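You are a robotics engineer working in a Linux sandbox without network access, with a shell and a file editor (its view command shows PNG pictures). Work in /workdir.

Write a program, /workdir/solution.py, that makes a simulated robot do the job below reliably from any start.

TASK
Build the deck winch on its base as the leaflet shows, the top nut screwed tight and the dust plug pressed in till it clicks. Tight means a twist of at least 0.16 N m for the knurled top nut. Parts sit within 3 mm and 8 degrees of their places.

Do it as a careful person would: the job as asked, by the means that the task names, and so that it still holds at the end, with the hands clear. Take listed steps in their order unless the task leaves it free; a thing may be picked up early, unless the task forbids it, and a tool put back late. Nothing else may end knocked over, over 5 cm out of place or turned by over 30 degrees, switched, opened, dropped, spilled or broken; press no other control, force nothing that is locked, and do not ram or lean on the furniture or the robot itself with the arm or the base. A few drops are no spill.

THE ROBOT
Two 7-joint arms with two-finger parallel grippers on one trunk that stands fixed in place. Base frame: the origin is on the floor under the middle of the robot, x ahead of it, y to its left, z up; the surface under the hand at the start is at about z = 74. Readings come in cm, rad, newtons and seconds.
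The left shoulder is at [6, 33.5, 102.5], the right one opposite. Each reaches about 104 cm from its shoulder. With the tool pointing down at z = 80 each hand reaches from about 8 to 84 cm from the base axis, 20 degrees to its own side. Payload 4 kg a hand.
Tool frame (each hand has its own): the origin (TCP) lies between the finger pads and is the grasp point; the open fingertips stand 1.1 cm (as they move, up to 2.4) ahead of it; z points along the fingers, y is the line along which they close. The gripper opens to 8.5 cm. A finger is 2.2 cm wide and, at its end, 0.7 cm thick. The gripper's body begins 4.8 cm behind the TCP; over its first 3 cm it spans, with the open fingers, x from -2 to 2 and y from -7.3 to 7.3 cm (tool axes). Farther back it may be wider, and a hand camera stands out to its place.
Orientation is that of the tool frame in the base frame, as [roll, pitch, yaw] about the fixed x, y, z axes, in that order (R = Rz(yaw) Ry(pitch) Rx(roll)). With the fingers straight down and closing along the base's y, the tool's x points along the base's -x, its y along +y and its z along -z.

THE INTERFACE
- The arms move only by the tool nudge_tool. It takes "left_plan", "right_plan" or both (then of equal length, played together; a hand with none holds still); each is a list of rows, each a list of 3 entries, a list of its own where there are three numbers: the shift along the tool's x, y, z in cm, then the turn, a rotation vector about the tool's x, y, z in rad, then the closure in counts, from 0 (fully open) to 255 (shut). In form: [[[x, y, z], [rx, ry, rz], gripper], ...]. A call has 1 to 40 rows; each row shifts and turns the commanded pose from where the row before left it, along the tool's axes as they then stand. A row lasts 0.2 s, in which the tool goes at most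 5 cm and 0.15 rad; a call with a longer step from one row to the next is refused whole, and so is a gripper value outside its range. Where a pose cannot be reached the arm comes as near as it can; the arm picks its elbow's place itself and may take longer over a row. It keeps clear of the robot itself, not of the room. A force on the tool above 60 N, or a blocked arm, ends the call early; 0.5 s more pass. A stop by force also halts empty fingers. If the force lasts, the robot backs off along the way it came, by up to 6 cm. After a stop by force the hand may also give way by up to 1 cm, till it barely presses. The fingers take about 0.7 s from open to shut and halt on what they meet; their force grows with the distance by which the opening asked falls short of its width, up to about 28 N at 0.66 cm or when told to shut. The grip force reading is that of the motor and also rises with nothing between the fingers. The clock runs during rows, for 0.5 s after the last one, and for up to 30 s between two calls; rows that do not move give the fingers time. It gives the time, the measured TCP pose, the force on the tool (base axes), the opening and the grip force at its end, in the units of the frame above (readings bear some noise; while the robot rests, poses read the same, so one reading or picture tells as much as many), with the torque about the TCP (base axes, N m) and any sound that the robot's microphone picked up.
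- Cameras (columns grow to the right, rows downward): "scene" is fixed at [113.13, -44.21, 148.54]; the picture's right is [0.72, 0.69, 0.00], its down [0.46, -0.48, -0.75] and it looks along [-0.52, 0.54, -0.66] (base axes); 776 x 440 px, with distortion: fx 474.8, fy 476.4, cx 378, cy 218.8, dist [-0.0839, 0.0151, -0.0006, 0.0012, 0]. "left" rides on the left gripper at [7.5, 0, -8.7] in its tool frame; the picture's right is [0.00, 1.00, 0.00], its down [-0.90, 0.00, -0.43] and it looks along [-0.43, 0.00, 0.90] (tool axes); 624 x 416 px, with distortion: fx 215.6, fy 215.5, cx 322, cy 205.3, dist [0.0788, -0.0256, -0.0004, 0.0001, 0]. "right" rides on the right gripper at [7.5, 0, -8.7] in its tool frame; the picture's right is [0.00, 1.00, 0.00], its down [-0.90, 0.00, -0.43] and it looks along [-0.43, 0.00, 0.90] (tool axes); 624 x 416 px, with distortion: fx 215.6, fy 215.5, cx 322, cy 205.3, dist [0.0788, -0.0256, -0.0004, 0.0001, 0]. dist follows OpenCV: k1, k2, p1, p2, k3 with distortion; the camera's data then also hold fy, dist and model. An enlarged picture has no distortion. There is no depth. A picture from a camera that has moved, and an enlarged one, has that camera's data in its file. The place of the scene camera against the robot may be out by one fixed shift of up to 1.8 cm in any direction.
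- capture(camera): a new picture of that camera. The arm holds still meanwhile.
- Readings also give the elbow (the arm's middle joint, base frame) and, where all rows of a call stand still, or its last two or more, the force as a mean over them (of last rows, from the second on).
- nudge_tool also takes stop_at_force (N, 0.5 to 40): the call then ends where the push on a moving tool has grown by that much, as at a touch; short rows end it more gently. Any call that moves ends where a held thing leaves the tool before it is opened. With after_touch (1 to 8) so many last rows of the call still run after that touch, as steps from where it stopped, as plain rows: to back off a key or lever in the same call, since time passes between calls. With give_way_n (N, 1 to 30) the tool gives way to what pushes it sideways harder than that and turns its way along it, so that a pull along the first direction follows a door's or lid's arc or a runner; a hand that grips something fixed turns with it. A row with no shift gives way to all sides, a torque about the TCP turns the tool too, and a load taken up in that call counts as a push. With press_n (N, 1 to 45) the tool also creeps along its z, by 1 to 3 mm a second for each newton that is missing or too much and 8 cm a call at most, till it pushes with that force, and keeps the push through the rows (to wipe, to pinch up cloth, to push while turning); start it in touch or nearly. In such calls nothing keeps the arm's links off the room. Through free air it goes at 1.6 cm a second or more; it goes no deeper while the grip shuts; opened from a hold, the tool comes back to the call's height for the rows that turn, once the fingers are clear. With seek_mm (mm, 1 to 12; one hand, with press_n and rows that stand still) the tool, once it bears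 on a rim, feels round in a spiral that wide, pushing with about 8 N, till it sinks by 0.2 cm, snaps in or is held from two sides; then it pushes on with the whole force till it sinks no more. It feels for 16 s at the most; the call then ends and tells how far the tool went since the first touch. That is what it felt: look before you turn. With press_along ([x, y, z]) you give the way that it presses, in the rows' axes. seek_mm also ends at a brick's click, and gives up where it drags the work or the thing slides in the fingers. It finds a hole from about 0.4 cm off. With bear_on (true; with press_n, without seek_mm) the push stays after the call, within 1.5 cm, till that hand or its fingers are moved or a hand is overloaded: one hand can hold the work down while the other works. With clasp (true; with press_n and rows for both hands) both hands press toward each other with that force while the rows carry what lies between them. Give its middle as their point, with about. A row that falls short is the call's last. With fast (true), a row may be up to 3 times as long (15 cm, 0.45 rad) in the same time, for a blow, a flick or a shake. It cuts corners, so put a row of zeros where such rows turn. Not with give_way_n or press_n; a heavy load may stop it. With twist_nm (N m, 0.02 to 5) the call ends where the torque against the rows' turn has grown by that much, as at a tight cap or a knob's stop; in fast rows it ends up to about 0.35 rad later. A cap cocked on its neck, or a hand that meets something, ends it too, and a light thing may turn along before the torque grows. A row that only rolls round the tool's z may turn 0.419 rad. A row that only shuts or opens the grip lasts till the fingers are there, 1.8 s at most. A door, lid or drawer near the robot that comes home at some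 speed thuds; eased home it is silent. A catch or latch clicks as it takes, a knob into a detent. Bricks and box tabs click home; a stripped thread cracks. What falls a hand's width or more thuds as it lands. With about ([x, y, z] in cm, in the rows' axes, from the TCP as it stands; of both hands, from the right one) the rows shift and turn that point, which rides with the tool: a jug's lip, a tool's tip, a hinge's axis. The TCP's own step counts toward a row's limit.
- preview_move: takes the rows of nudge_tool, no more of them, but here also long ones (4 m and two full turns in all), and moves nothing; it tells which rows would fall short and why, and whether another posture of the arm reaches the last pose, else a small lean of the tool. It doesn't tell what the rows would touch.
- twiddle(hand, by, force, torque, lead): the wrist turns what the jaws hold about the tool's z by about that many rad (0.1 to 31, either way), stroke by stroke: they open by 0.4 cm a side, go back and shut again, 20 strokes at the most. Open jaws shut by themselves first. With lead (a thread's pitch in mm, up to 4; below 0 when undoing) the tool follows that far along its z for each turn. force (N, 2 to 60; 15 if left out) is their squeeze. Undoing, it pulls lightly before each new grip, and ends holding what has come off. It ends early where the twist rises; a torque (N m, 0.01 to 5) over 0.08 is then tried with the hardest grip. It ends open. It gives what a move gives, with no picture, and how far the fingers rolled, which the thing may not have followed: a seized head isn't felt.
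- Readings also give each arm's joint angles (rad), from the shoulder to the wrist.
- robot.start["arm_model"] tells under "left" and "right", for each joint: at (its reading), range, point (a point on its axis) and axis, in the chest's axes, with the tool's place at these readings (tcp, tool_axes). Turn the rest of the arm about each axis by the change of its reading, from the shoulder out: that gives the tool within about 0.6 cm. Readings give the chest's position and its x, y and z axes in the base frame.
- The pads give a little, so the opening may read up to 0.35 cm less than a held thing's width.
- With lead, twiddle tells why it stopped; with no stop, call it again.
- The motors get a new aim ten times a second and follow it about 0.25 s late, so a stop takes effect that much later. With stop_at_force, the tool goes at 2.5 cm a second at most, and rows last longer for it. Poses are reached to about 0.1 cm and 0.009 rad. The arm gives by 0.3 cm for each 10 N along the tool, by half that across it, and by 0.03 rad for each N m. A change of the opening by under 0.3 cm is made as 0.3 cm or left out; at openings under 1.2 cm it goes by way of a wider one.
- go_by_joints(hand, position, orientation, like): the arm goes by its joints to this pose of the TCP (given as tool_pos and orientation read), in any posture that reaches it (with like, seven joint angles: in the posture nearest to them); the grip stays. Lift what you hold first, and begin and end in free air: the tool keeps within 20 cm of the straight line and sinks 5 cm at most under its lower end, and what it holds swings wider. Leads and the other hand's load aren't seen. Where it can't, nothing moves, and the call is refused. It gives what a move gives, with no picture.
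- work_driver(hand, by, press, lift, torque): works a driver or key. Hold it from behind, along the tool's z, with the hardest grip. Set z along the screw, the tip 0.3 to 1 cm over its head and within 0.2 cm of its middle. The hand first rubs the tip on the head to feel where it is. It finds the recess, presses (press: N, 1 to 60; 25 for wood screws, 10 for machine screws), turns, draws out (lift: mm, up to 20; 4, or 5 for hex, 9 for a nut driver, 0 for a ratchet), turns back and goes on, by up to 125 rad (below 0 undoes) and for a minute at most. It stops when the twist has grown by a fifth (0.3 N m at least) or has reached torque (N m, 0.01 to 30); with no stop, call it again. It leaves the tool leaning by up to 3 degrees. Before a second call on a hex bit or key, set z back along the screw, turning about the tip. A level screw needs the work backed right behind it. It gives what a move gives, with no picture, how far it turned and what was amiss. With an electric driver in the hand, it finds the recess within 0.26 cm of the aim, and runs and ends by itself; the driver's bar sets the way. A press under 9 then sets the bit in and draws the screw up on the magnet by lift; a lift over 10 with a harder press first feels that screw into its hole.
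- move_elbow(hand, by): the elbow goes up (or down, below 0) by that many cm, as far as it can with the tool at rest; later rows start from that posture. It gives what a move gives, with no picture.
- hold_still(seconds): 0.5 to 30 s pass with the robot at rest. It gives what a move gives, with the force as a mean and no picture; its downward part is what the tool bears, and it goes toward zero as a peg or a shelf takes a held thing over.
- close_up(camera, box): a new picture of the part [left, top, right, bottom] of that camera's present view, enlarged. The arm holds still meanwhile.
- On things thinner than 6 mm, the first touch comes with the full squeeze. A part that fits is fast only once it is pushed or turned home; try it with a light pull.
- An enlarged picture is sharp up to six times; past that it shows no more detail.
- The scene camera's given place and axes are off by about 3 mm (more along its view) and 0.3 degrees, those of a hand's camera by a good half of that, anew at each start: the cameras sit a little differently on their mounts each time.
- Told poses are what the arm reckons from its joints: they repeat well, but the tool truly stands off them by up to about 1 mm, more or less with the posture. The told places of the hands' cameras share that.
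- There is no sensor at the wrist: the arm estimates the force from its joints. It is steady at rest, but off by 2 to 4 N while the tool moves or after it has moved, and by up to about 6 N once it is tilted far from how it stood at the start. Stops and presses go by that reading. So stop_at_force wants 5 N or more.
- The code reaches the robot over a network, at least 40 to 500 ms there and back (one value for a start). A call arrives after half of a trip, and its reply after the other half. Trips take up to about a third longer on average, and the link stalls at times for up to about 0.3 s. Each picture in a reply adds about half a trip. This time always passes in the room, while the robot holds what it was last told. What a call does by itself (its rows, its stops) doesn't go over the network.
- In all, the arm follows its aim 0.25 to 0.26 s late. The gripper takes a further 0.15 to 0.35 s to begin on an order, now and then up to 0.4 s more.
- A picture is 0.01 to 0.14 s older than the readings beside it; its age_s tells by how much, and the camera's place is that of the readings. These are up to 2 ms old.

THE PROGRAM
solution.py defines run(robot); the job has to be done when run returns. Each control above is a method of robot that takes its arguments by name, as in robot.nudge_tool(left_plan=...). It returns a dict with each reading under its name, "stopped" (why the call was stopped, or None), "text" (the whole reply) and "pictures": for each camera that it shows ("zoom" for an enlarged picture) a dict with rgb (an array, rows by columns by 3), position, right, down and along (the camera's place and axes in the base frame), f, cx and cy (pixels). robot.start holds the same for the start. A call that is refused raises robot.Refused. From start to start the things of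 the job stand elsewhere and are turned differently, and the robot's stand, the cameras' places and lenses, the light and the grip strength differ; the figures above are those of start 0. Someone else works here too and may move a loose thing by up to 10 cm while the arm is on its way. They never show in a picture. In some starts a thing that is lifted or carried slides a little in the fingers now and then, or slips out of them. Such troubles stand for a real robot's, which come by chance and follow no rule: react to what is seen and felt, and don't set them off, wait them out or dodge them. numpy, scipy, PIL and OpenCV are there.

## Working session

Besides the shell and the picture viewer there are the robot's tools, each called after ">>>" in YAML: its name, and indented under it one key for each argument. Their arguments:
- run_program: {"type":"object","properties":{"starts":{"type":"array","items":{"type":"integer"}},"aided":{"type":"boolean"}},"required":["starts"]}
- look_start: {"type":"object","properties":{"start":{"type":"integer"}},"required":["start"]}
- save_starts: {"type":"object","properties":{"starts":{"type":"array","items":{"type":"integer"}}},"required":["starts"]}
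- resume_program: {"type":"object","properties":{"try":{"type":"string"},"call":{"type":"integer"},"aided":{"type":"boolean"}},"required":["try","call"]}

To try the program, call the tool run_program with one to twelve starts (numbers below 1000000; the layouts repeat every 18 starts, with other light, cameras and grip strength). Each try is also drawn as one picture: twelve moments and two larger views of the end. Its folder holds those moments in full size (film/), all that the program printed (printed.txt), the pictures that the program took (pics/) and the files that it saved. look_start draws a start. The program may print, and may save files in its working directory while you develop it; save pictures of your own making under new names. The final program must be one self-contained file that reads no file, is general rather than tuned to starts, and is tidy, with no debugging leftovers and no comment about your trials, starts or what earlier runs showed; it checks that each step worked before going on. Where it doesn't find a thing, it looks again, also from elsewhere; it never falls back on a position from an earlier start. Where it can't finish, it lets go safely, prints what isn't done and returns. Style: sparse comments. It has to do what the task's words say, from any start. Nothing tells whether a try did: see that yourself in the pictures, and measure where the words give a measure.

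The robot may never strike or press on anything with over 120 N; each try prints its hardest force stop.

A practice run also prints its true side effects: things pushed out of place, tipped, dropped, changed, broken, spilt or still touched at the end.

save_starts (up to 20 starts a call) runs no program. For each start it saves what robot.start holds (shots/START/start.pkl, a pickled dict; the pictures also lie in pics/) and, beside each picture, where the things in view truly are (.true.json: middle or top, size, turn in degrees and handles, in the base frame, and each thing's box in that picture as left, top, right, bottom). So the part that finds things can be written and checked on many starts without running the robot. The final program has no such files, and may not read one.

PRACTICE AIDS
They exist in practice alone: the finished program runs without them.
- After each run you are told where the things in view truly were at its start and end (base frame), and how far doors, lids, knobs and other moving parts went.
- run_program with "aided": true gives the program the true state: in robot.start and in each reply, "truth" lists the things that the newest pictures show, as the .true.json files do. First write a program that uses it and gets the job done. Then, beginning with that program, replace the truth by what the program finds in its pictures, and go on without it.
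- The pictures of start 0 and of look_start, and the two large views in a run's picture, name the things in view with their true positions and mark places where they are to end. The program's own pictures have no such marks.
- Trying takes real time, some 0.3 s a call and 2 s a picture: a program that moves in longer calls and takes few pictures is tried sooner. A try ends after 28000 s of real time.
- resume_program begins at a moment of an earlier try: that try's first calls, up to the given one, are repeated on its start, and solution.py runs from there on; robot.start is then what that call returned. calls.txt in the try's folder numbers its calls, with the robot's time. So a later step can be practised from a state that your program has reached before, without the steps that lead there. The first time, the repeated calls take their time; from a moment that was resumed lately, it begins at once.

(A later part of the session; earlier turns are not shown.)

```bash
cd /workdir && cat dev/p3_survey.py
```

```text
# ---------------------------------------------------------------- finding things

CELL = 0.2


class Raster:
    """A level grid over the bench; rows run along x, columns along y."""

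    def __init__(self, low, high):
        self.low = np.array(low, float)
        self.shape = tuple(int(n) for n in np.ceil((np.array(high) - self.low) / CELL))
        self.xy = self.low + CELL * np.moveaxis(np.indices(self.shape), 0, 2)

    def index(self, points):
        i, j = (np.clip((points[..., k] - self.low[k]) / CELL + 0.5, 0, self.shape[k] - 1).astype(int) for k in (0, 1))
        return i * self.shape[1] + j

    def warp(self, view, image, z):
        axes = np.stack([EY * CELL, EX * CELL, np.r_[self.low, z] - view.camera.o], 1)
        return cv2.warpPerspective(image, view.K @ view.camera.R.T @ axes, self.shape[::-1],
                                   flags=cv2.INTER_LINEAR | cv2.WARP_INVERSE_MAP)

    def share(self, views, colour, z):
        """For each cell at height z, how much of what sees it sees that colour; -1 where nothing does."""
        hits, looks = np.zeros((2,) + self.shape, np.float32)
        for view in views:
            along = view.camera.R[:, 2]
            depth = self.xy @ along[:2] + z * along[2] - view.camera.o @ along
            weight = ((depth > 3) * np.minimum(view.K[0, 0] / np.maximum(depth, 3), 20) ** 2).astype(np.float32)
            hits += weight * self.warp(view, view.mask(colour), z)
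            looks += weight * self.warp(view, view.mask("free"), z)
        return np.where(looks > 4, hits / np.maximum(looks, 4), -1)

    def peaks(self, score, floor, apart):
        score = score.copy()
        while score.max() > floor:
            i, j = np.unravel_index(score.argmax(), score.shape)
            yield self.xy[i, j], float(score[i, j])
            cv2.circle(score, (int(j), int(i)), int(apart / CELL), floor, -1)


def disc(radius):
    return cv2.getStructuringElement(cv2.MORPH_ELLIPSE, (2 * round(radius / CELL) + 1,) * 2)


def ring_mean(share, inner, outer):
    """The mean of a share over a ring about each cell, and how much of that ring was seen."""
    n = int(outer / CELL) + 1
    r = np.hypot(*np.mgrid[-n:n + 1, -n:n + 1]) * CELL
    kernel = (np.clip((outer - r) / CELL + 0.5, 0, 1) * np.clip((r - inner) / CELL + 0.5 + (inner == 0), 0, 1))
    kernel = (kernel / kernel.sum()).astype(np.float32)
    total, seen = (cv2.filter2D(m.astype(np.float32), -1, kernel, borderType=cv2.BORDER_CONSTANT)
                   for m in (np.maximum(share, 0), share >= 0))
    return total / np.maximum(seen, 0.4)


def sharpest(views, point, n):
    seeing = [v for v in views if v.sees(np.array([point]))[0]]
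    return sorted(seeing, key=lambda v: -v.scale(point))[:n]


def find_leaflet(views, raster, level):
    """Its foot is a straight white edge on the bench, with bare bench before it and at both its ends."""
    white, bench = (cv2.resize(np.maximum(raster.share(views, c, level + 0.3), 0), None, fx=0.25, fy=0.25,
                               interpolation=cv2.INTER_AREA) for c in ("white", "bench"))
    i, j = np.mgrid[-32:33, -32:33] * 4 * CELL
    best = 0.0, None
    for yaw in np.arange(0, 360, 3) * DEG:
        x, y = i * math.cos(yaw) + j * math.sin(yaw), abs(j * math.cos(yaw) - i * math.sin(yaw))
        inside, front = (x < 0) & (x > -2.4) & (y < SHEET_HALF), (x > 0) & (x < 2.4) & (y < SHEET_HALF)
        ends = (abs(x) < 2) & (y > SHEET_HALF) & (y < SHEET_HALF + 2.5)
        score = sum(cv2.filter2D(m, -1, (w * k / k.sum()).astype(np.float32), borderType=cv2.BORDER_CONSTANT)
                    for m, k, w in ((white, inside, 0.6), (bench, front, 0.3), (bench, ends, 0.1)))
        if score.max() > best[0]:
            cell = np.array(np.unravel_index(score.argmax(), score.shape))
            best = float(score.max()), Frame(np.r_[raster.low + (4 * cell + 1.5) * CELL, level], rot(EZ * yaw))
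    if best[0] < 0.65:
        return None
    wide = [v for v in views if v.K[0, 0] < 300]
    frame = fit(wide, SHEET, best[1], FLAT + [(ZERO, EZ * 0.05)], 1.5)[0]
    return frame


def find_base(views, raster, level):
    share = raster.share(views, "brass", level + DISC)
    score = ring_mean(share, 0, 5.3) - ring_mean(share, 5.8, 8)
    for xy, _ in raster.peaks(score, 0.4, 6):
        near = sharpest(views, np.r_[xy, level + DISC], 6)
        tries = [fit(near[:2], BASE, Frame(np.r_[xy, level], rot(EZ * yaw)), FLAT + SPIN, 0.8)
                 for yaw in np.arange(0, 180, 6) * DEG]
        frame = max(tries, key=lambda t: t[1])[0]
        frame, support = fit(near, BASE, frame, FLAT + SPIN + shifts(EZ), 0.3)
        if support > 0.3:
            return frame
    return None


def standing_parts(views, raster, part, level, allowed):
    """Places where the pictures look like that part standing at a level, as (support, thing)."""
    z, inner, outer = part.spot
    share = raster.share(views, part.colour, level + z)
    edge = part.radius if part is DRUM else max(r for r, h in part.outline if h > z - 0.3)
    score = ring_mean(share, inner, outer) - ring_mean(share, edge + 0.25, edge + 0.9)
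    found = []
    for xy, _ in itertools.islice(raster.peaks(score * allowed, 0.4, part.radius + 0.4), 20):
        frame = Frame(np.r_[xy, level])
        frame, support = fit(sharpest(views, frame.o + EZ * z, 4), part, frame, FLAT, 0.5 + 0.1 * part.radius)
        found.append((support, Thing(part, frame)))
    return found


def other_things(views, raster, level, known):
    """Heights of all else: the most that fits the silhouettes, and flat tops for the small blocks."""
    solid, heights = ~known, np.zeros(raster.shape, np.float32)
    steps = (0.1, 0.5, 1, 1.5, 2, 3, 4, 6, 8)
    for low, high in zip(steps, steps[1:]):
        solid = solid & (raster.share(views, "bench", level + low) < 0.12)
        heights[solid] = high
    n, labels, stats, _ = cv2.connectedComponentsWithStats((heights > 0).astype(np.uint8))
    area = stats[:, cv2.CC_STAT_AREA] * CELL ** 2
    heights[area[labels] < 0.3] = 0
    for i in np.flatnonzero((area > 10) & (area < 80)):
        middle, size, turn = cv2.minAreaRect(cv2.findNonZero((labels == i).astype(np.uint8)))
        if stats[i, cv2.CC_STAT_AREA] < 0.8 * size[0] * size[1]:
            continue
        corners = cv2.boxPoints(((0, 0), np.add(size, 1), turn))[:, ::-1] * CELL
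        top = Wires([line(np.r_[a, 0], np.r_[b, 0], 20) for a, b in zip(corners, np.roll(corners, 1, 0))])
        foot = np.r_[raster.low + CELL * np.array(middle[::-1]), level]
        near, tops = sharpest(views, foot, 6), np.arange(0.8, 4.1, 0.2)
        support = [fit(near, top, Frame(foot + EZ * z), FLAT, 0.1)[1] for z in tops]
        if max(support) > 0.4:
            outline = np.round(cv2.boxPoints((middle, size, turn))).astype(np.int32)
            cv2.fillConvexPoly(heights, outline, tops[np.argmax(support)] + 0.15)
    return heights


class Thing:
    """A part in a place; it is `sure` once it has been made out from several sides."""

    def __init__(self, part, frame, sure=False):
        self.part, self.frame, self.sure = part, frame, sure

    def middle(self):
        return self.frame([0, 0, self.part.height / 2])

    def points(self):
        return self.frame(self.part.cloud)


def some(points, n):
    return points[np.linspace(0, len(points) - 1, n).astype(int)]


def lowest(points, cell):
    """The lowest of the points in each upright column of a width."""
    order = np.argsort(points[:, 2])
    return points[order[np.unique((np.round(points[:, :2] / cell) * cell)[order], axis=0, return_index=True)[1]]]


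def rough_places(views, raster, grounds, part, point, allowed):
    """Tries a part in every attitude, let down on the ground about a point; gives the best matches first."""
    blur, centre, found = max(0.12, 0.08 * part.size), EZ * part.height / 2, []
    every = (slice(None, None, int(blur / CELL) + 1),) * 2
    cells, face = raster.xy[every][allowed[every]], some(part.cloud, 25) - centre
    fields = [view.nearness(blur * view.scale(point), part.colour) for view in views]
    for lean in np.arange(0, 91 if part.two_way else 181, 15) * DEG:
        for heading in np.linspace(0, 2 * math.pi, max(1, round(24 * math.sin(lean))), endpoint=False):
            R = leaning(heading, lean)
            skin = lowest((part.cloud - centre) @ R.T, 3 * blur)
            under = raster.index(cells[:, None] + skin[:, :2])
            middles = np.concatenate([np.c_[cells, (ground.take(under) - skin[:, 2]).max(1)] for ground in grounds])
            middles = np.unique(middles.round(1), axis=0)
            score = np.zeros(len(middles))
            for view, field in zip(views, fields):
                points, tangents = (some(a, 50) for a in part.edges((view.camera.o - point) @ R + centre))
                points, tangents = (points - centre) @ R.T, tangents @ R.T
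                du, dv = (view.pixels(point + points + 0.01 * tangents) - view.pixels(point + points)).T
                layer = np.float32(np.r_[np.round(np.arctan2(dv, du) * BINS / math.pi) % BINS, [BINS] * len(face)])
                points, rows = np.r_[points, face @ R.T], view.valid.shape[0]
                u, v, w = (np.float32((middles - view.camera.o) @ axis)[:, None] + np.float32(points @ axis)
                           for axis in view.K @ view.camera.R.T)
                score += cv2.remap(field, u / w, np.clip(v / w, 0, rows - 1) + rows * layer, cv2.INTER_NEAREST).mean(1)
            for _ in range(3):
                best = middles[score.argmax()]
                found.append((score.max(), Thing(part, Frame(best - R @ centre, R), True)))
                score[np.linalg.norm(middles - best, axis=1) < 1] = -9
    kept = []
    for _, thing in sorted(found, key=lambda pair: -pair[0]):
        if len(kept) < 20 and all(norm(thing.middle() - t.middle()) > 4 * blur
                                  or abs(thing.frame.R[:, 2] @ t.frame.R[:, 2]) < 0.92 for t in kept):
            kept.append(thing)
    return kept


def refine(views, thing, others):
    """Fits a thing's place and tilt; gives the share of its edges that is met."""
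    for rough in (0.12, 0.06):
        frame = thing.frame
        moves = FLAT + shifts(EZ) + turns(frame, thing.middle(), *frame.R.T[:2])
        thing.frame, support = fit(views, Group(frame, [thing], others), frame, moves, 0.2, 20.0, rough=rough)
    return support


def settle(thing, raster, ground):
    """Lets a thing that was found nearly at rest come to rest."""
    part, (x, y, z), middle = thing.part, thing.frame.R[:, 2], thing.middle()
    for lean in (0, part.lying, math.pi):
        if abs(math.atan2(math.hypot(x, y), z) - lean) < 0.15 / part.size:
            R = leaning(math.atan2(y, x), lean)
            thing.frame = Frame(middle - R[:, 2] * part.height / 2, R)
    gap = (thing.points()[:, 2] - ground.take(raster.index(thing.points()))).min()
    thing.frame = thing.frame.moved(-EZ * gap * (abs(gap) < 0.35))


def contrast(views, thing, others):
    """How much more of a thing's colour there is within its outline than about it."""
    points, inside, outside = some(thing.points(), 300), [np.zeros(20)], [np.zeros(20)]
    for view in views:
        seen, colour, uv = view.sees(points), view.mask(thing.part.colour), view.pixels(points)
        for other in others:
            local = other.frame.inverse()
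            seen &= ~other.part.hides(local(points), local(view.camera.o))
        about = cv2.fillConvexPoly(np.ones(colour.shape, np.uint8), cv2.convexHull(np.int32(np.clip(uv, -9e3, 9e3))), 0)
        away = cv2.distanceTransform(about, cv2.DIST_L2, 3) / view.scale(thing.middle())
        inside.append(view.read(colour, uv)[seen])
        outside.append(colour[(away > 0.15) & (away < 0.5) & (view.mask("free") > 0)])
    return float(np.concatenate(inside).mean() - np.concatenate(outside).mean())


class Bench:
    """What stands where. `others` are the heights of all that has no model, `fixed` the same as first seen."""

    def __init__(self):
        self.raster = Raster((20, -66), (106, 66))
        self.level = 74.0
        self.base = self.leaflet = self.others = self.fixed = self.top = None
        self.loose, self.doubtful, self.fitted, self.misses = [], [], [], []

    def within(self, frame):
        return np.moveaxis((self.raster.xy - frame.o[:2]) @ frame.R[:2, :2], 2, 0)

    def built(self):
        return [Thing(BASE, self.base)] + self.fitted

    def missed(self, thing):
        """The hand's poses in the failed attempts on a thing."""
        return [pose for old, pose in self.misses if old.part is thing.part and norm(old.middle() - thing.middle()) < 1]

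    def read(self, views):
        raster = self.raster
        self.leaflet = find_leaflet(views, raster, self.level) or self.leaflet
        self.base = self.base or find_base(views, raster, self.level)
        if self.base is None or self.leaflet is None:
            raise Trouble("the base or the leaflet is not to be seen")
        for view in views:
            view.blank(self.leaflet(SHEET_BULK))
        floor = np.maximum(raster.share(views, "bench", self.level + 0.1), 0)
        x, y = self.within(self.leaflet)
        sheet = (x < 1.5) & (x > -SHEET_DEPTH) & (abs(y) < SHEET_HALF + 2)
        labels = cv2.connectedComponents(np.pad(np.uint8((floor < 0.3) & ~sheet), 1, constant_values=1))[1]
        self.top = cv2.dilate(np.uint8(labels == labels[0, 0]), disc(2.5))[1:-1, 1:-1] == 0
        self.top &= (x > 0) | ~sheet
        plate = abs(self.within(self.base)).max(0)
        self.loose, self.doubtful = [], []
        for part, count in COUNTS.items():
            count -= sum(thing.part is part for thing in self.fitted)
            allowed = self.top & (plate > 7) & (ring_mean(floor, part.radius + 0.3, part.radius + 1.5) > 0.3)
            levels = [] if not count else [0, STAND] if part is WASHER else [0]
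            found = [(support - 0.15 * len(self.missed(thing)), thing) for z in levels
                     for support, thing in standing_parts(views, raster, part, self.level + z, allowed)]
            for support, thing in sorted(found, key=lambda pair: -pair[0]):
                if count and all(norm((thing.frame.o - t.frame.o)[:2]) > max(part.radius, t.part.radius) + 0.2
                                 for t in self.loose):
                    (self.loose if support > 0.33 else self.doubtful).append(thing)
                    count -= support > 0.33
        known = (plate < 7.4) | sheet
        for thing in self.loose:
            if thing.frame.o[2] < self.level + STAND / 2:
                known |= np.hypot(*self.within(thing.frame)) < thing.part.radius + 0.35
        self.others = other_things(views, raster, self.level, known)
        if self.fixed is None:
            self.fixed = self.others.copy()

    def blobs(self, where):
        """The middles of the patches on the bench that might be a part."""
        _, _, stats, middles = cv2.connectedComponentsWithStats(np.uint8(where & self.top))
        return [np.r_[self.raster.low + CELL * middle[::-1], self.level + 1]
                for area, middle in zip(stats[:, cv2.CC_STAT_AREA] * CELL ** 2, middles) if 0.3 < area < 130]

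    def hiding_places(self, seat, near):
        """Where to look for a part that went astray near a point, the likeliest first."""
        def ordered(points):
            return sorted(points, key=lambda point: norm((point - near)[:2]))

        new = self.blobs(self.others > cv2.dilate(self.fixed, disc(0.6)) * 1.5)
        corners = [self.base([6 * x, 6 * y, PLATE]) for x, y in SIGNS]
        around = [np.r_[near[:2], self.level + 1] + rot(EZ * yaw) @ EX * 10 for yaw in YAWS[::4]]
        doubtful = [thing.middle() for thing in self.doubtful if thing.part is seat.part]
        return (ordered(new + [self.base(EZ * DISC)])[:5] + [seat.middle()] + doubtful[:3]
                + ordered(corners + self.blobs(self.others > 0))[:12] + ordered(around))

    def identify(self, views, seat, point):
        """The best match for a part in close pictures of a point, be it on its seat, as (likeness, thing)."""
        part, raster, built = seat.part, self.raster, self.built()
        for view in views:
            view.mute(Group(self.base, built + self.loose), self.base)
        grounds = [self.heights(self.fixed), self.heights(0 * self.fixed)]
        allowed = self.top & (np.hypot(*self.within(Frame(point))) < 9)
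        things = rough_places(views, raster, grounds, part, point, allowed) if allowed.sum() > 100 else []
        things += [Thing(part, seat.frame, True)] * (norm(seat.middle() - point) < 9)
        found = [(0.0, None)]
        for thing in things:
            support = refine(views, thing, built)
            settle(thing, raster, grounds[1])
            sunk = np.mean(thing.points()[:, 2] < self.level + self.fixed.take(raster.index(thing.points())) - 0.2)
            if all(norm(thing.middle() - other.middle()) > 0.5 for other in self.loose + self.fitted):
                likeness = support * contrast(views, thing, built) * (1 - 0.5 * sunk) + 0.05 * seat.holds(thing)
                found.append((likeness * 0.7 ** len(self.missed(thing)), thing))
        return max(found, key=lambda pair: pair[0])

    def adopt(self, thing):
        """Takes a thing among the loose ones, and its shape out of the heights."""
        points, cover = thing.points(), np.zeros(self.raster.shape, np.uint8)
        cover.flat[self.raster.index(points)] = 1
        close, near = (cv2.dilate(cover, disc(gap)) > 0 for gap in (0.4, 1.2))
        self.fixed[close] = np.minimum(self.fixed[close], max(points[:, 2].min() - self.level, 0))
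        self.others[near] = self.fixed[near]
        self.loose.append(thing)

    def heights(self, others, without=None, post=True):
        heights = others + np.float32(self.level)
        heights[abs(self.within(self.base)).max(0) < 7.05] = self.level + PLATE
        x, y = self.within(self.leaflet)
        roof = np.minimum((0.3 - x) / SHEET_RUN, (x + SHEET_DEPTH + 1) / (SHEET_DEPTH - SHEET_RUN))
        np.maximum(heights, self.level + np.minimum(roof, 1) * SHEET_TOP * (abs(y) < SHEET_HALF + 0.3), out=heights)
        points = np.concatenate([self.base(BASE.cloud[post | (BASE.cloud[:, 2] <= COLLAR)])]
                                + [thing.points() for thing in self.loose + self.fitted if thing is not without])
        np.maximum.at(heights.reshape(-1), self.raster.index(points), points[:, 2])
        return heights

    def room(self, without=None, post=True):
        return Room(self, self.heights(self.others, without, post))


class Room:
    """The heights on the bench, widened by each of several gaps."""
    GAPS = (0.2, 0.4, 0.8, 1.4)

    def __init__(self, bench, heights):
        self.raster, self.level, self.leaflet = bench.raster, bench.level, bench.leaflet
        self.heights = np.stack([cv2.dilate(heights, disc(gap)).reshape(-1) for gap in self.GAPS])

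    def clearance(self, points):
        """For each gap, how far sets of points stand over all that is near them."""
        return (points[..., 2].astype(np.float32) - self.heights.take(self.raster.index(points), 1)).min(-1)

    def off_leaflet(self, points):
        x, y, z = self.leaflet.inverse()(points).T
        back = SHEET_DEPTH - SHEET_RUN
        faces = [(x * SHEET_TOP + z * SHEET_RUN) / math.hypot(SHEET_TOP, SHEET_RUN), z - SHEET_TOP,
                 (z * back - (x + SHEET_DEPTH) * SHEET_TOP) / math.hypot(SHEET_TOP, back)]
        return np.hypot(np.maximum(np.max(faces, 0), 0), np.maximum(abs(y) - SHEET_HALF, 0)).min()
```

```bash
cd /workdir && cat dev/p4_plan.py
```

```text
# ---------------------------------------------------------------- planning

SLACK = 1.0
TRAVEL, LOW = 8.0, 2.0
STRETCH = 71.8
PLUMB = 4 * DEG
YAWS = np.arange(0, 360, 15) * DEG


def hand_points(boxes, pad_gap, gap):
    """Points on the faces of the hand's boxes."""
    points = []
    for i, (low, high) in enumerate(boxes):
        step = pad_gap if i < 2 else gap if i < 14 else 1.3
        grow = 0.4 * (i >= 16)
        axes = [np.linspace(a - grow, b + grow, math.ceil((b - a + 2 * grow) / step) + 1) for a, b in zip(low, high)]
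        grid = np.stack(np.meshgrid(*axes, indexing="ij"), 3)
        skin = np.ones(grid.shape[:3], bool)
        skin[1:-1, 1:-1, 1:-1] = False
        points.append(grid[skin])
    return np.concatenate(points)


@functools.lru_cache(None)
def underside(width, tilt):
    """The lowest points of a tilted hand about its TCP, as it shuts on or lets go of that width."""
    boxes, shut = hand_boxes(width + SLACK), hand_boxes(width)
    boxes[:14, 1, 2], boxes[8:14] = shut[:14, 1, 2], shut[8:14]
    points = hand_points(boxes, 0.4, 0.7) @ attitude(0, tilt).T
    return lowest(points, np.where(points[:, 2:] < 3, 0.2, 0.7))


class Grip:
    """A way to hold a part: the tool's tilt and the TCP's offset from the foot while the part stands upright."""

    def __init__(self, part, tilt, offset, cost=0.0):
        self.part, self.tilt, self.offset, self.cost = part, tilt, np.array(offset, float), cost

    def pose(self, foot, yaw, lean=0.0):
        return np.r_[foot + leaning(yaw, lean) @ self.offset, yaw, self.tilt + lean]

    def held(self):
        """The part's frame in the tool's."""
        return Frame(self.offset, attitude(0, self.tilt)).inverse()


@functools.lru_cache(None)
def grips(part):
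    """From above, the part's axis crosses the pads' front edge `aside` from its middle, at the height `end`.

    The grips from the side and from below serve to turn a fallen part.
    """
    found, (low, high), tip = [], part.band, tip_ahead(part.width)
    for tilt in np.array([-60, -48, -36, -24, -12, 0, 12, 24, 33, 41, 48, 60]) * DEG:
        for aside, up in itertools.product((-0.7, -0.35, 0, 0.35, 0.7), (0, 0.2, 0.4, 0.55, 0.7, 1)):
            end, z = part.pad_end + up, np.linspace(low, high, 20)
            x = aside + (z - end) * math.sin(tilt)
            met = (z >= end - 1e-6) & (abs(x) < 0.95)
            corner = end + aside * math.sin(tilt) - 1.1 * abs(math.sin(tilt))
            if met.mean() > 0.3 and corner > -0.62:
                cost = 4 * (1 - met.mean()) + 1.5 * abs(x[met].mean()) + up
                found.append(Grip(part, tilt, EZ * end - attitude(0, tilt) @ [aside, 0, tip], cost))
    for tilt in np.array([-135, -120, -105, -90, -75, 75, 90, 105, 120, 135]) * DEG:
        for aside, depth in itertools.product((-0.8, -0.4, 0, 0.4, 0.8), (0.2, 0.3, 0.5, 0.9)):
            offset = EZ * (low + high) / 2 - attitude(0, tilt) @ [aside, 0, tip - depth]
            found.append(Grip(part, tilt, offset, 4 + 2 * abs(aside) - 3 * depth))
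    return found


def stances(thing):
    """A thing's place as (foot, yaws of the jaws, lean, cost), in each way that it can be read."""
    part, foot, axis, found = thing.part, thing.frame.o, thing.frame.R[:, 2], []
    ends = [(foot, axis), (foot + axis * part.height, -axis)]
    for foot, axis in [end for end in ends if end[1][2] > -0.5] if part.two_way else ends[:1]:
        if abs(axis[2]) > math.cos(PLUMB):
            found += [(foot, YAWS, lean, 0) for lean in ([0] if axis[2] > 0 else [-math.pi, math.pi])]
            continue
        for off, back in itertools.product((-50, -25, -8, 0, 8, 25, 50, 90), (0, 180)):
            yaw = math.atan2(axis[1], axis[0]) + (off + back) * DEG
            x, y, z = rot(-EZ * yaw) @ axis
            if abs(y) < 0.18:
                centred = foot + rot(EZ * yaw) @ EY * y * np.mean(part.band)
                found.append((centred, np.array([yaw]), math.atan2(x, z), 25 * abs(y)))
    return found


def free_poses(room, grip, places):
    """The poses of a grip at a place in which the hand touches nothing else, and what each costs."""
    poses, costs = np.zeros((0, 5)), np.zeros(0)
    for foot, yaws, lean, cost in places:
        tilt = grip.tilt + lean
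        if abs(tilt) > 65 * DEG:
            continue
        offset = rot(EY * lean) @ grip.offset
        x, y, z = np.r_[[offset], underside(grip.part.width, round(tilt, 2)) + offset].T
        c, s = np.cos(yaws)[:, None], np.sin(yaws)[:, None]
        points = np.stack([c * x - s * y, s * x + c * y, 0 * c + z], 2) + foot
        gaps = (room.clearance(points[:, 1:]) > np.array([[0.06], [0.12], [0.16], [0.16]])).sum(0)
        poses = np.r_[poses, np.c_[points[:, 0], yaws, 0 * yaws + tilt][gaps > 0]]
        costs = np.r_[costs, np.array([0, 3.0, 1.0, 0.3, 0])[gaps[gaps > 0]] + tilt ** 2 + cost]
    return poses, costs


class Chain:
    """An arm's kinematics."""

    def __init__(self, start, name):
        model = start["arm_model"][name]
        self.chest = Frame(start["chest position"], np.array(start["chest axes"], float).T)
        self.at, self.points = np.array(model["at"], float), np.array(model["point"], float)
        self.axes = np.array([np.array(a) / norm(a) for a in model["axis"]])
        self.tool = Frame(model["tcp"], np.array(model["tool_axes"], float).T)
        self.low, self.high = np.array(model["range"], float).T
        self.shoulder, self.hand = self.chest(self.points[1]), norm(self.points[5] - self.tool.o)
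        self.spin = -np.sign(self.axes[6] @ self.tool.R[:, 2])

    def forward(self, joints):
        R, o, points, axes = self.chest.R, self.chest.o, [], []
        for point, axis, turn in zip(self.points, self.axes, joints - self.at):
            points.append(R @ point + o)
            axes.append(R @ axis)
            R = R @ rot(axis * turn)
            o = points[-1] - R @ point
        return Frame(o, R) @ self.tool, np.array(points), np.array(axes)

    def span(self, poses):
        """The distance from shoulder to wrist that poses ask for."""
        yaw, tilt = poses[..., 3], poses[..., 4]
        back = np.stack([np.cos(yaw) * np.sin(tilt), np.sin(yaw) * np.sin(tilt), np.cos(tilt)], -1)
        return np.linalg.norm(poses[..., :3] + self.hand * back - self.shoulder, axis=-1)

    def swivel(self, joints):
        """How far the elbow has swung out of its highest place."""
        shoulder, elbow, wrist = self.forward(joints)[1][1::2]
        a, b = np.cross(wrist - shoulder, [elbow - shoulder, EZ])
        return math.atan2(norm(np.cross(a, b)), a @ b)

    def leeway(self, joints, room):
        """How far the arm is from its joints' ends, a wry posture and the leaflet, as shares of what is wanted."""
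        points = self.forward(joints)[1]
        links = np.concatenate([np.linspace(points[a], points[b], 8) for a, b in ((1, 3), (3, 5), (5, 6))])
        angles = np.r_[np.minimum(joints - self.low, self.high - joints), 1.4 - abs(joints[4]), 1.2 - self.swivel(joints)]
        return np.r_[angles / 0.1, room.off_leaflet(links) / 7]

    def track(self, joints, poses, room):
        """The joints after following poses; None where that leaves the arm too little leeway."""
        least = np.minimum(self.leeway(joints, room) - 0.1, 1)
        for pose in resample(poses, 3.0, 0.15, False):
            goal = tool_frame(pose)
            for _ in range(2):
                tool, points, axes = self.forward(joints)
                J = np.r_[np.cross(axes, tool.o - points).T / 100, axes.T]
                miss = np.r_[(goal.o - tool.o) / 100, rotvec(goal.R @ tool.R.T)]
                joints = joints + J.T @ np.linalg.solve(J @ J.T + 1e-6 * np.eye(6), miss)
            if (self.leeway(joints, room) < least).any():
                return None
        return joints


def resample(poses, step, turn, eased=True):
    """Poses along a path, its start left out, at most a step or a turn apart."""
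    moves = np.diff(poses, axis=0)
    effort = np.maximum(np.linalg.norm(moves[:, :3], axis=1) / step, np.hypot(moves[:, 3], moves[:, 4]) / turn)
    done, n = np.r_[0, np.cumsum(effort + 1e-9)], math.ceil(effort.sum() + 1e-6) + 2 * eased
    pace = np.minimum(np.minimum(np.arange(n) + 1, n - np.arange(n)) / (3 if eased else 1), 1)
    return np.stack([np.interp(np.cumsum(pace) / pace.sum() * done[-1], done, column) for column in poses.T], 1)


def raised(pose, by):
    return pose + [0, 0, by, 0, 0]


def bulk(width, grip=None):
    """Points of the hand and of what it holds, in the tool's frame."""
    points = hand_points(hand_boxes(width), 1.2, 1.6)
    return points if grip is None else np.r_[points, grip.held()(grip.part.cloud[::11])]


def safe_heights(room, points, poses, floor=TRAVEL):
    clouds = np.stack([tool_frame(pose)(points) for pose in poses])
    clear = np.minimum(room.clearance(clouds)[-1] - 1.0, clouds[..., 2].min(1) - room.level - floor)
    return poses[:, 2] - clear


def arch(room, points, corners, low):
    """Poses along a path at heights that clear all: without a dip, or low, so that a part cannot fall far."""
    poses = np.r_[corners[:1], resample(corners, 2.0, 0.15, False)]
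    z, i = safe_heights(room, points, poses, LOW if low else TRAVEL), 0
    z[[0, -1]] = np.maximum(z[[0, -1]], corners[[0, -1], 2])
    if low:
        z = (z - 2.5 * np.maximum(abs(np.arange(len(z))[:, None] - np.arange(len(z))) - 1, 0)).max(1)
    while not low and i < len(z) - 1:
        k = i + 1 + np.argmax((z[i + 1:] - z[i]) / np.arange(1, len(z) - i))
        z[i:k + 1], i = np.linspace(z[i], z[k], k + 1 - i), k
    poses[:, 2] = z
    return poses


def route(chain, joints, room, points, start, goal, low=False, tries=40):
    """A way up from one pose, across and down to another, as (the poses across, the joints at the goal)."""
    chance, ways = np.random.default_rng(0), []
    for attempt in range(tries):
        via = start + (goal - start) * np.clip(chance.uniform(-0.2, 1.2, 5), 0, 1)[[0, 0, 0, 3, 4]]
        via += chance.normal(size=5) * [6, 6, 0, 0, 0.25] * (attempt > tries / 4)
        poses = arch(room, points, np.array([start, via, goal] if attempt else [start, goal]), low)
        climb = poses[:, 2].max() - max(poses[0, 2], poses[-1, 2])
        if chain.span(np.r_[poses, [goal]]).max() < max(STRETCH, min(chain.span(start) + 1, STRETCH + 1.4)):
            ways.append((len(poses) + climb + low * (poses[:, 2] - start[2]).sum() / 4, attempt, poses))
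        if attempt == tries - 1 or (attempt == 0 and climb < (2 if low else 7)):
            for _, _, poses in sorted(ways)[:8]:
                end = chain.track(joints, np.r_[[start], poses, [goal]], room)
                if end is not None:
                    return poses, end
            ways = []
    return route(chain, joints, room, points, start, goal) if low else None


class Seat(Thing):
    """Where a part is to go, and how much higher it stands as it begins to enter."""

    def __init__(self, part, frame, entry=0.0):
        super().__init__(part, frame)
        self.entry = entry

    def holds(self, thing):
        upright = thing.frame.R[2, 2]
        return norm(thing.middle() - self.middle()) < 0.45 and max(upright, -upright * self.part.two_way) > 0.98


Carry = collections.namedtuple("Carry", "cost arm thing grip pick seat put")


def behind_post(bench, seat, yaws):
    """Whether the post would hide a seat beside it from the hand's camera."""
    x, y, _ = seat.frame.o - bench.base.o
    return (1 < math.hypot(x, y) < 5) & (np.cos(yaws - math.atan2(y, x)) > 0.75)


def carries(arms, bench, thing, seat):
    """Ways to take a thing to a seat, the best first."""
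    found, room, here, there = [], bench.room(thing), stances(thing), stances(seat)
    # A ring's own width keeps the fingers off the post that it goes down.
    seat_room = bench.room(thing, post=False) if seat.entry and thing.part in (WASHER, BEARING, SPACER) else room
    for grip in grips(thing.part):
        picks, pick_costs = free_poses(room, grip, here)
        puts, put_costs = free_poses(seat_room, grip, there if len(picks) else [])
        put_costs += 8 * behind_post(bench, seat, puts[:, 3])
        for pose in bench.missed(thing):
            pick_costs += 5 * (np.cos(2 * (picks[:, 3] - pose[3])) > 0.7) / (1 + 3 * abs(picks[:, 4] - pose[4]))
        for arm in arms if len(puts) else ():
            (a, a_cost), (b, b_cost) = arm.judge(picks, TRAVEL), arm.judge(puts, max(seat.entry + 1.5, 4))
            cost = ((pick_costs + a_cost + 0.15 * abs(a[:, 3] - arm.pose()[3]))[:, None] + put_costs + b_cost
                    + 0.3 * abs(a[:, 3:4] - b[:, 3]) + grip.cost + 0.3 * arm.parked)
            for i in np.argsort(cost.min(1))[:4]:
                j = cost[i].argmin()
                if cost[i, j] < 100:
                    found.append(Carry(cost[i, j], arm, thing, grip, a[i], seat, b[j]))
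    return sorted(found, key=lambda carry: carry.cost)


def best_carry(arms, bench, thing, seat):
    """The best of those ways that the arm can follow."""
    failed, whole, room, width = [], bench.room(), bench.room(thing), thing.part.width
    for carry in carries(arms, bench, thing, seat):
        arm, key = carry.arm, np.r_[carry.arm.side, carry.pick[3:], carry.put[3]]
        if len(failed) < 12 and all(norm(key - other) > 0.4 for other in failed):
            there = route(arm.chain, arm.joints(), whole, bulk(width + SLACK), arm.pose(), carry.pick)
            if there and route(arm.chain, there[1], room, bulk(width, carry.grip), carry.pick, carry.put):
                return carry
            failed.append(key)
    return None


def free_seats(arms, bench, thing, lying):
    """Bare places on the bench, those first that lie well for the arms, the thing and the base."""
    raster, part = bench.raster, thing.part
    bare = np.uint8(bench.room(thing).heights[0].reshape(raster.shape) < bench.level + 0.1)
    free = cv2.distanceTransform(bare, cv2.DIST_L2, 5) * CELL - (part.size if lying else part.radius)
    spans = np.sort([np.linalg.norm(raster.xy - arm.chain.shoulder[:2], axis=2) for arm in arms], 0)
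    ways = sum(np.linalg.norm(raster.xy - point[:2], axis=2) for point in (thing.frame.o, bench.base.o))
    score = 50 + np.minimum(free, 6) - 0.06 * ways - 0.3 * abs(spans[0] - 52) - 0.1 * np.maximum(spans[-1] - 68, 0)
    for xy, _ in itertools.islice(raster.peaks(score * (free > 2.5), 1, 8), 4 if lying else 8):
        for R in [leaning(heading, part.lying) for heading in YAWS[::6]] if lying else [np.eye(3)]:
            foot = np.r_[xy - R[:2, 2] * part.height / 2, bench.level - (part.cloud @ R[2]).min()]
            yield Seat(part, Frame(foot, R))


def first_carry(arms, bench, things, seat):
    """Straight to the seat if any of the things can go so; else to a place from which it can go on."""
    direct = [carry for carry in (best_carry(arms, bench, thing, seat) for thing in things) if carry]
    if direct:
        return min(direct, key=lambda carry: carry.cost)
    for lying, thing in itertools.product((False, True), things):
        found, place = [], thing.frame
        for stop in free_seats(arms, bench, thing, lying):
            first = best_carry(arms, bench, thing, stop)
            onward = Seat(thing.part, Frame(np.r_[stop.frame.o[:2], bench.level])) if lying else seat
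            thing.frame = stop.frame
            second = first and best_carry(arms, bench, thing, onward)
            thing.frame = place
            found += [(first.cost + second.cost, first)] if second else []
            if len(found) == 3:
                break
        if found:
            return min(found, key=lambda pair: pair[0])[1]
    return None
```

```bash
cd /workdir && cat dev/p5_arm.py
```

```text
# ---------------------------------------------------------------- the arms

ALOFT, PARK = 106.0, (42, 47, 60, 0)


class Link:
    """The robot, with its latest readings."""

    def __init__(self, robot):
        self.robot, self.readings, self.clicked = robot, robot.start, False

    def call(self, control, **arguments):
        try:
            reply = getattr(self.robot, control)(**arguments)
        except self.robot.Refused as refusal:
            raise Trouble(f"{control} was refused: {refusal}") from refusal
        if "left_tool_pos" in reply:
            self.readings = reply
        self.clicked |= any(word in str(reply.get("heard")) for word in ("snap", "click"))
        return reply


class Arm:
    def __init__(self, link, name):
        self.link, self.name, self.side = link, name, SIDE[name]
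        self.chain, self.lens = Chain(link.readings, name), link.readings["pictures"][name]
        self.mount, self.calibration = self.told_mount(self.lens), 0.0
        self.closure, self.parked, self.grip = 0, False, None
        self.turned = 0.0, self.joints()[6]
        self.mid_yaw = self.pose()[3] - self.chain.spin * self.joints()[6]

    def reading(self, key):
        return self.link.readings[f"{self.name}_{key}"]

    def joints(self):
        return np.array(self.reading("joint angles"), float)

    def frame(self):
        roll, pitch, yaw = self.reading("orientation")
        return Frame(self.reading("tool_pos"), rot(EZ * yaw) @ rot(EY * pitch) @ rot(EX * roll))

    def pose(self):
        """The yaw counts whole turns, which the last joint tells."""
        frame, joint = self.frame(), self.joints()[6]
        guess = self.turned[0] + self.chain.spin * (joint - self.turned[1])
        self.turned = guess + wrap(math.atan2(-frame.R[0, 1], frame.R[1, 1]) - guess), joint
        return np.r_[frame.o, self.turned[0], math.atan2(frame.R[2, 0], -frame.R[2, 2])]

    def judge(self, poses, lift):
        """Poses with their yaws in this arm's range, and how awkward each is for it."""
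        poses = poses.copy()
        off = wrap(poses[:, 3] - self.mid_yaw)
        poses[:, 3] = self.mid_yaw + off
        span = np.maximum(self.chain.span(poses), self.chain.span(raised(poses, lift)))
        across = -self.side * poses[:, 1]
        cost = (np.maximum(span - 66, 0) ** 2 / 20 + 3 * np.maximum(abs(off) - 2.3, 0) + np.maximum(across, 0) / 15
                + np.maximum(42 - span, 0) / 4)
        return poses, cost + 1000 * ((span > STRETCH - 0.2) | (across > 28))

    def width(self):
        return float(self.reading("grip_width"))

    def foot(self):
        """Where the foot of the held part is."""
        pose = self.pose()
        return pose[:3] - leaning(pose[3], pose[4] - self.grip.tilt) @ self.grip.offset

    def call(self, control, **arguments):
        reply = self.link.call(control, **arguments)
        self.pose()
        if self.grip and ("left the tool" in (reply["stopped"] or "") or self.width() < self.grip.part.width - 0.6):
            raise Trouble(f"the {self.release().name} left the fingers", where=self.pose()[:3])
        return reply

    def move(self, poses, step=4.0, settle=False, touch=None):
        """Follows poses. With `touch` it ends at a push of so many newtons, and tells whether it did."""
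        self.parked = False
        poses = np.r_[[self.pose()], np.reshape(poses, (-1, 5))]
        turn = 0.1 if self.grip else 0.135
        path = resample(poses, step, turn, touch is None)
        if len(path) > 37:
            halves = np.array_split(resample(poses, step, turn, False), 2)
            return self.move(halves[0], step, False, touch) or self.move(halves[1], step, settle, touch)
        rows, frame = [], self.frame()
        for goal in map(tool_frame, path):
            change, frame = frame.inverse() @ goal, goal
            rows.append([change.o.tolist(), rotvec(change.R).tolist(), self.closure])
        rows += [[[0, 0, 0], [0, 0, 0], self.closure]] * (3 * settle)
        reply = self.call("nudge_tool", **{f"{self.name}_plan": rows}, **({"stop_at_force": touch} if touch else {}))
        if reply["stopped"] and not touch:
            raise Trouble(f"the {self.name} arm was stopped: {reply['stopped']}")
        if not reply["stopped"] and not touch and norm(self.pose()[:3] - path[-1, :3]) > 1.0:
            raise Trouble(f"the {self.name} arm fell short")
        return bool(reply["stopped"])

    def open_to(self, width):
        self.closure = int(np.clip(round((OPEN - width) / 0.0336), 0, 255))

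    def jaws(self, width):
        self.open_to(width)
        self.call("nudge_tool", **{f"{self.name}_plan": [[[0, 0, 0], [0, 0, 0], self.closure]]})

    def release(self):
        part, self.grip = self.grip.part, None
        self.jaws(part.width + SLACK)
        return part

    def lift(self, by, step=1.0, **how):
        return self.move(raised(self.pose(), by), step, **how)

    def raise_elbow(self):
        if self.chain.swivel(self.joints()) > 20 * DEG:
            self.call("move_elbow", hand=self.name, by=30)
            note("elbow", self.name, self.chain.swivel(self.joints()) / DEG, self.joints())

    def back_off(self, room, points):
        """A short step to where the arm has more play: up, with the wrist drawn in."""
        pose = self.pose()
        inward = (self.chain.shoulder - pose[:3]) / norm(self.chain.shoulder - pose[:3])
        steps = pose + [np.r_[a * inward + b * EZ, 0, c] for a, b, c in itertools.product((0, 1.5), (2, 0), (0, -0.1, 0.1))]
        clear = room.clearance(np.stack([tool_frame(step)(points) for step in steps]))[1]
        self.move(steps[np.argmax(np.minimum(clear, 20) - np.maximum(self.chain.span(steps) - 69, 0))], 1.0, touch=12)
        self.raise_elbow()

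    def travel(self, room, goal, opening=None):
        """Goes up and across till the hand is over a pose; empty jaws take their opening on the way."""
        points = bulk(self.width(), self.grip) if opening is None else np.r_[bulk(self.width()), bulk(opening)]
        for _ in range(4):
            way = route(self.chain, self.joints(), room, points, self.pose(), goal, low=self.grip is not None)
            if way:
                break
            note("BACK OFF", self.name, self.pose(), goal)
            self.back_off(room, points)
        else:
            raise Trouble(f"the {self.name} arm has no free way")
        step = 2.5 if self.grip else 4.0
        if way[0][0, 2] > self.pose()[2] + 0.2:
            self.move(way[0][0], step)
        if opening is not None:
            self.open_to(opening)
        self.move(way[0], step, settle=True)

    def told_mount(self, picture):
        axes = np.stack([picture[key] for key in ("right", "down", "along")], 1)
        mount = self.frame().inverse() @ Frame(picture["position"], axes)
        return Frame(mount.o, rot(rotvec(mount.R)))

    def picture(self, point=None, half=None):
        """The whole view, or the part of it that reaches `half` above and below a point in the tool's frame."""
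        if point is None:
            return self.link.call("capture", camera=self.name)["pictures"][self.name]
        lens, (x, y, z) = self.lens, self.mount.inverse()(point)
        rows, columns = lens["rgb"].shape[:2]
        bulge = lens["f"] / z * (1 + lens["dist"][0] * (x * x + y * y) / z ** 2)
        size = np.clip(half * lens["f"] / z, rows / 12, rows / 2) * np.array([columns / rows, 1])
        middle = np.clip([lens["cx"] + bulge * x, lens["cy"] + bulge * y], size, [columns, rows] - size)
        box = [int(round(v)) for v in np.r_[middle - size, middle + size]]
        return self.link.call("close_up", camera=self.name, box=box)["pictures"]["zoom"]

    def look(self, point, half):
        tool = self.frame()
        return View(self.picture(tool.inverse()(point), half), tool @ self.mount, tool, self.width())

    def calibrate(self):
        """Finds where the camera truly sits, from the open pads in its picture."""
        picture = self.picture([0, 0, 0], 4.5)
        mount = self.told_mount(picture)
        view, pads = View(picture, mount), pad_edges(OPEN)
        frame, support = max((fit([view], pads, Frame(mount.R[:, 2] * depth), shifts(*mount.R.T), 0.5)
                              for depth in (-0.6, -0.3, 0, 0.3, 0.6)), key=lambda found: found[1])
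        note("calibrate", self.name, frame.o, support)
        if support > self.calibration:
            self.mount, self.calibration = mount.moved(-frame.o), support

    def aloft(self, x, y, yaw, tilt):
        """A pose above all that is on the bench, given for the left arm and mirrored for the right."""
        return np.array([x, y * self.side, ALOFT, yaw * DEG * self.side, tilt * DEG])

    def park(self, room=None):
        if not self.parked:
            if room is not None:
                self.travel(room, self.aloft(*PARK))
            self.move(self.aloft(*PARK))
            self.raise_elbow()
            self.parked = True
```

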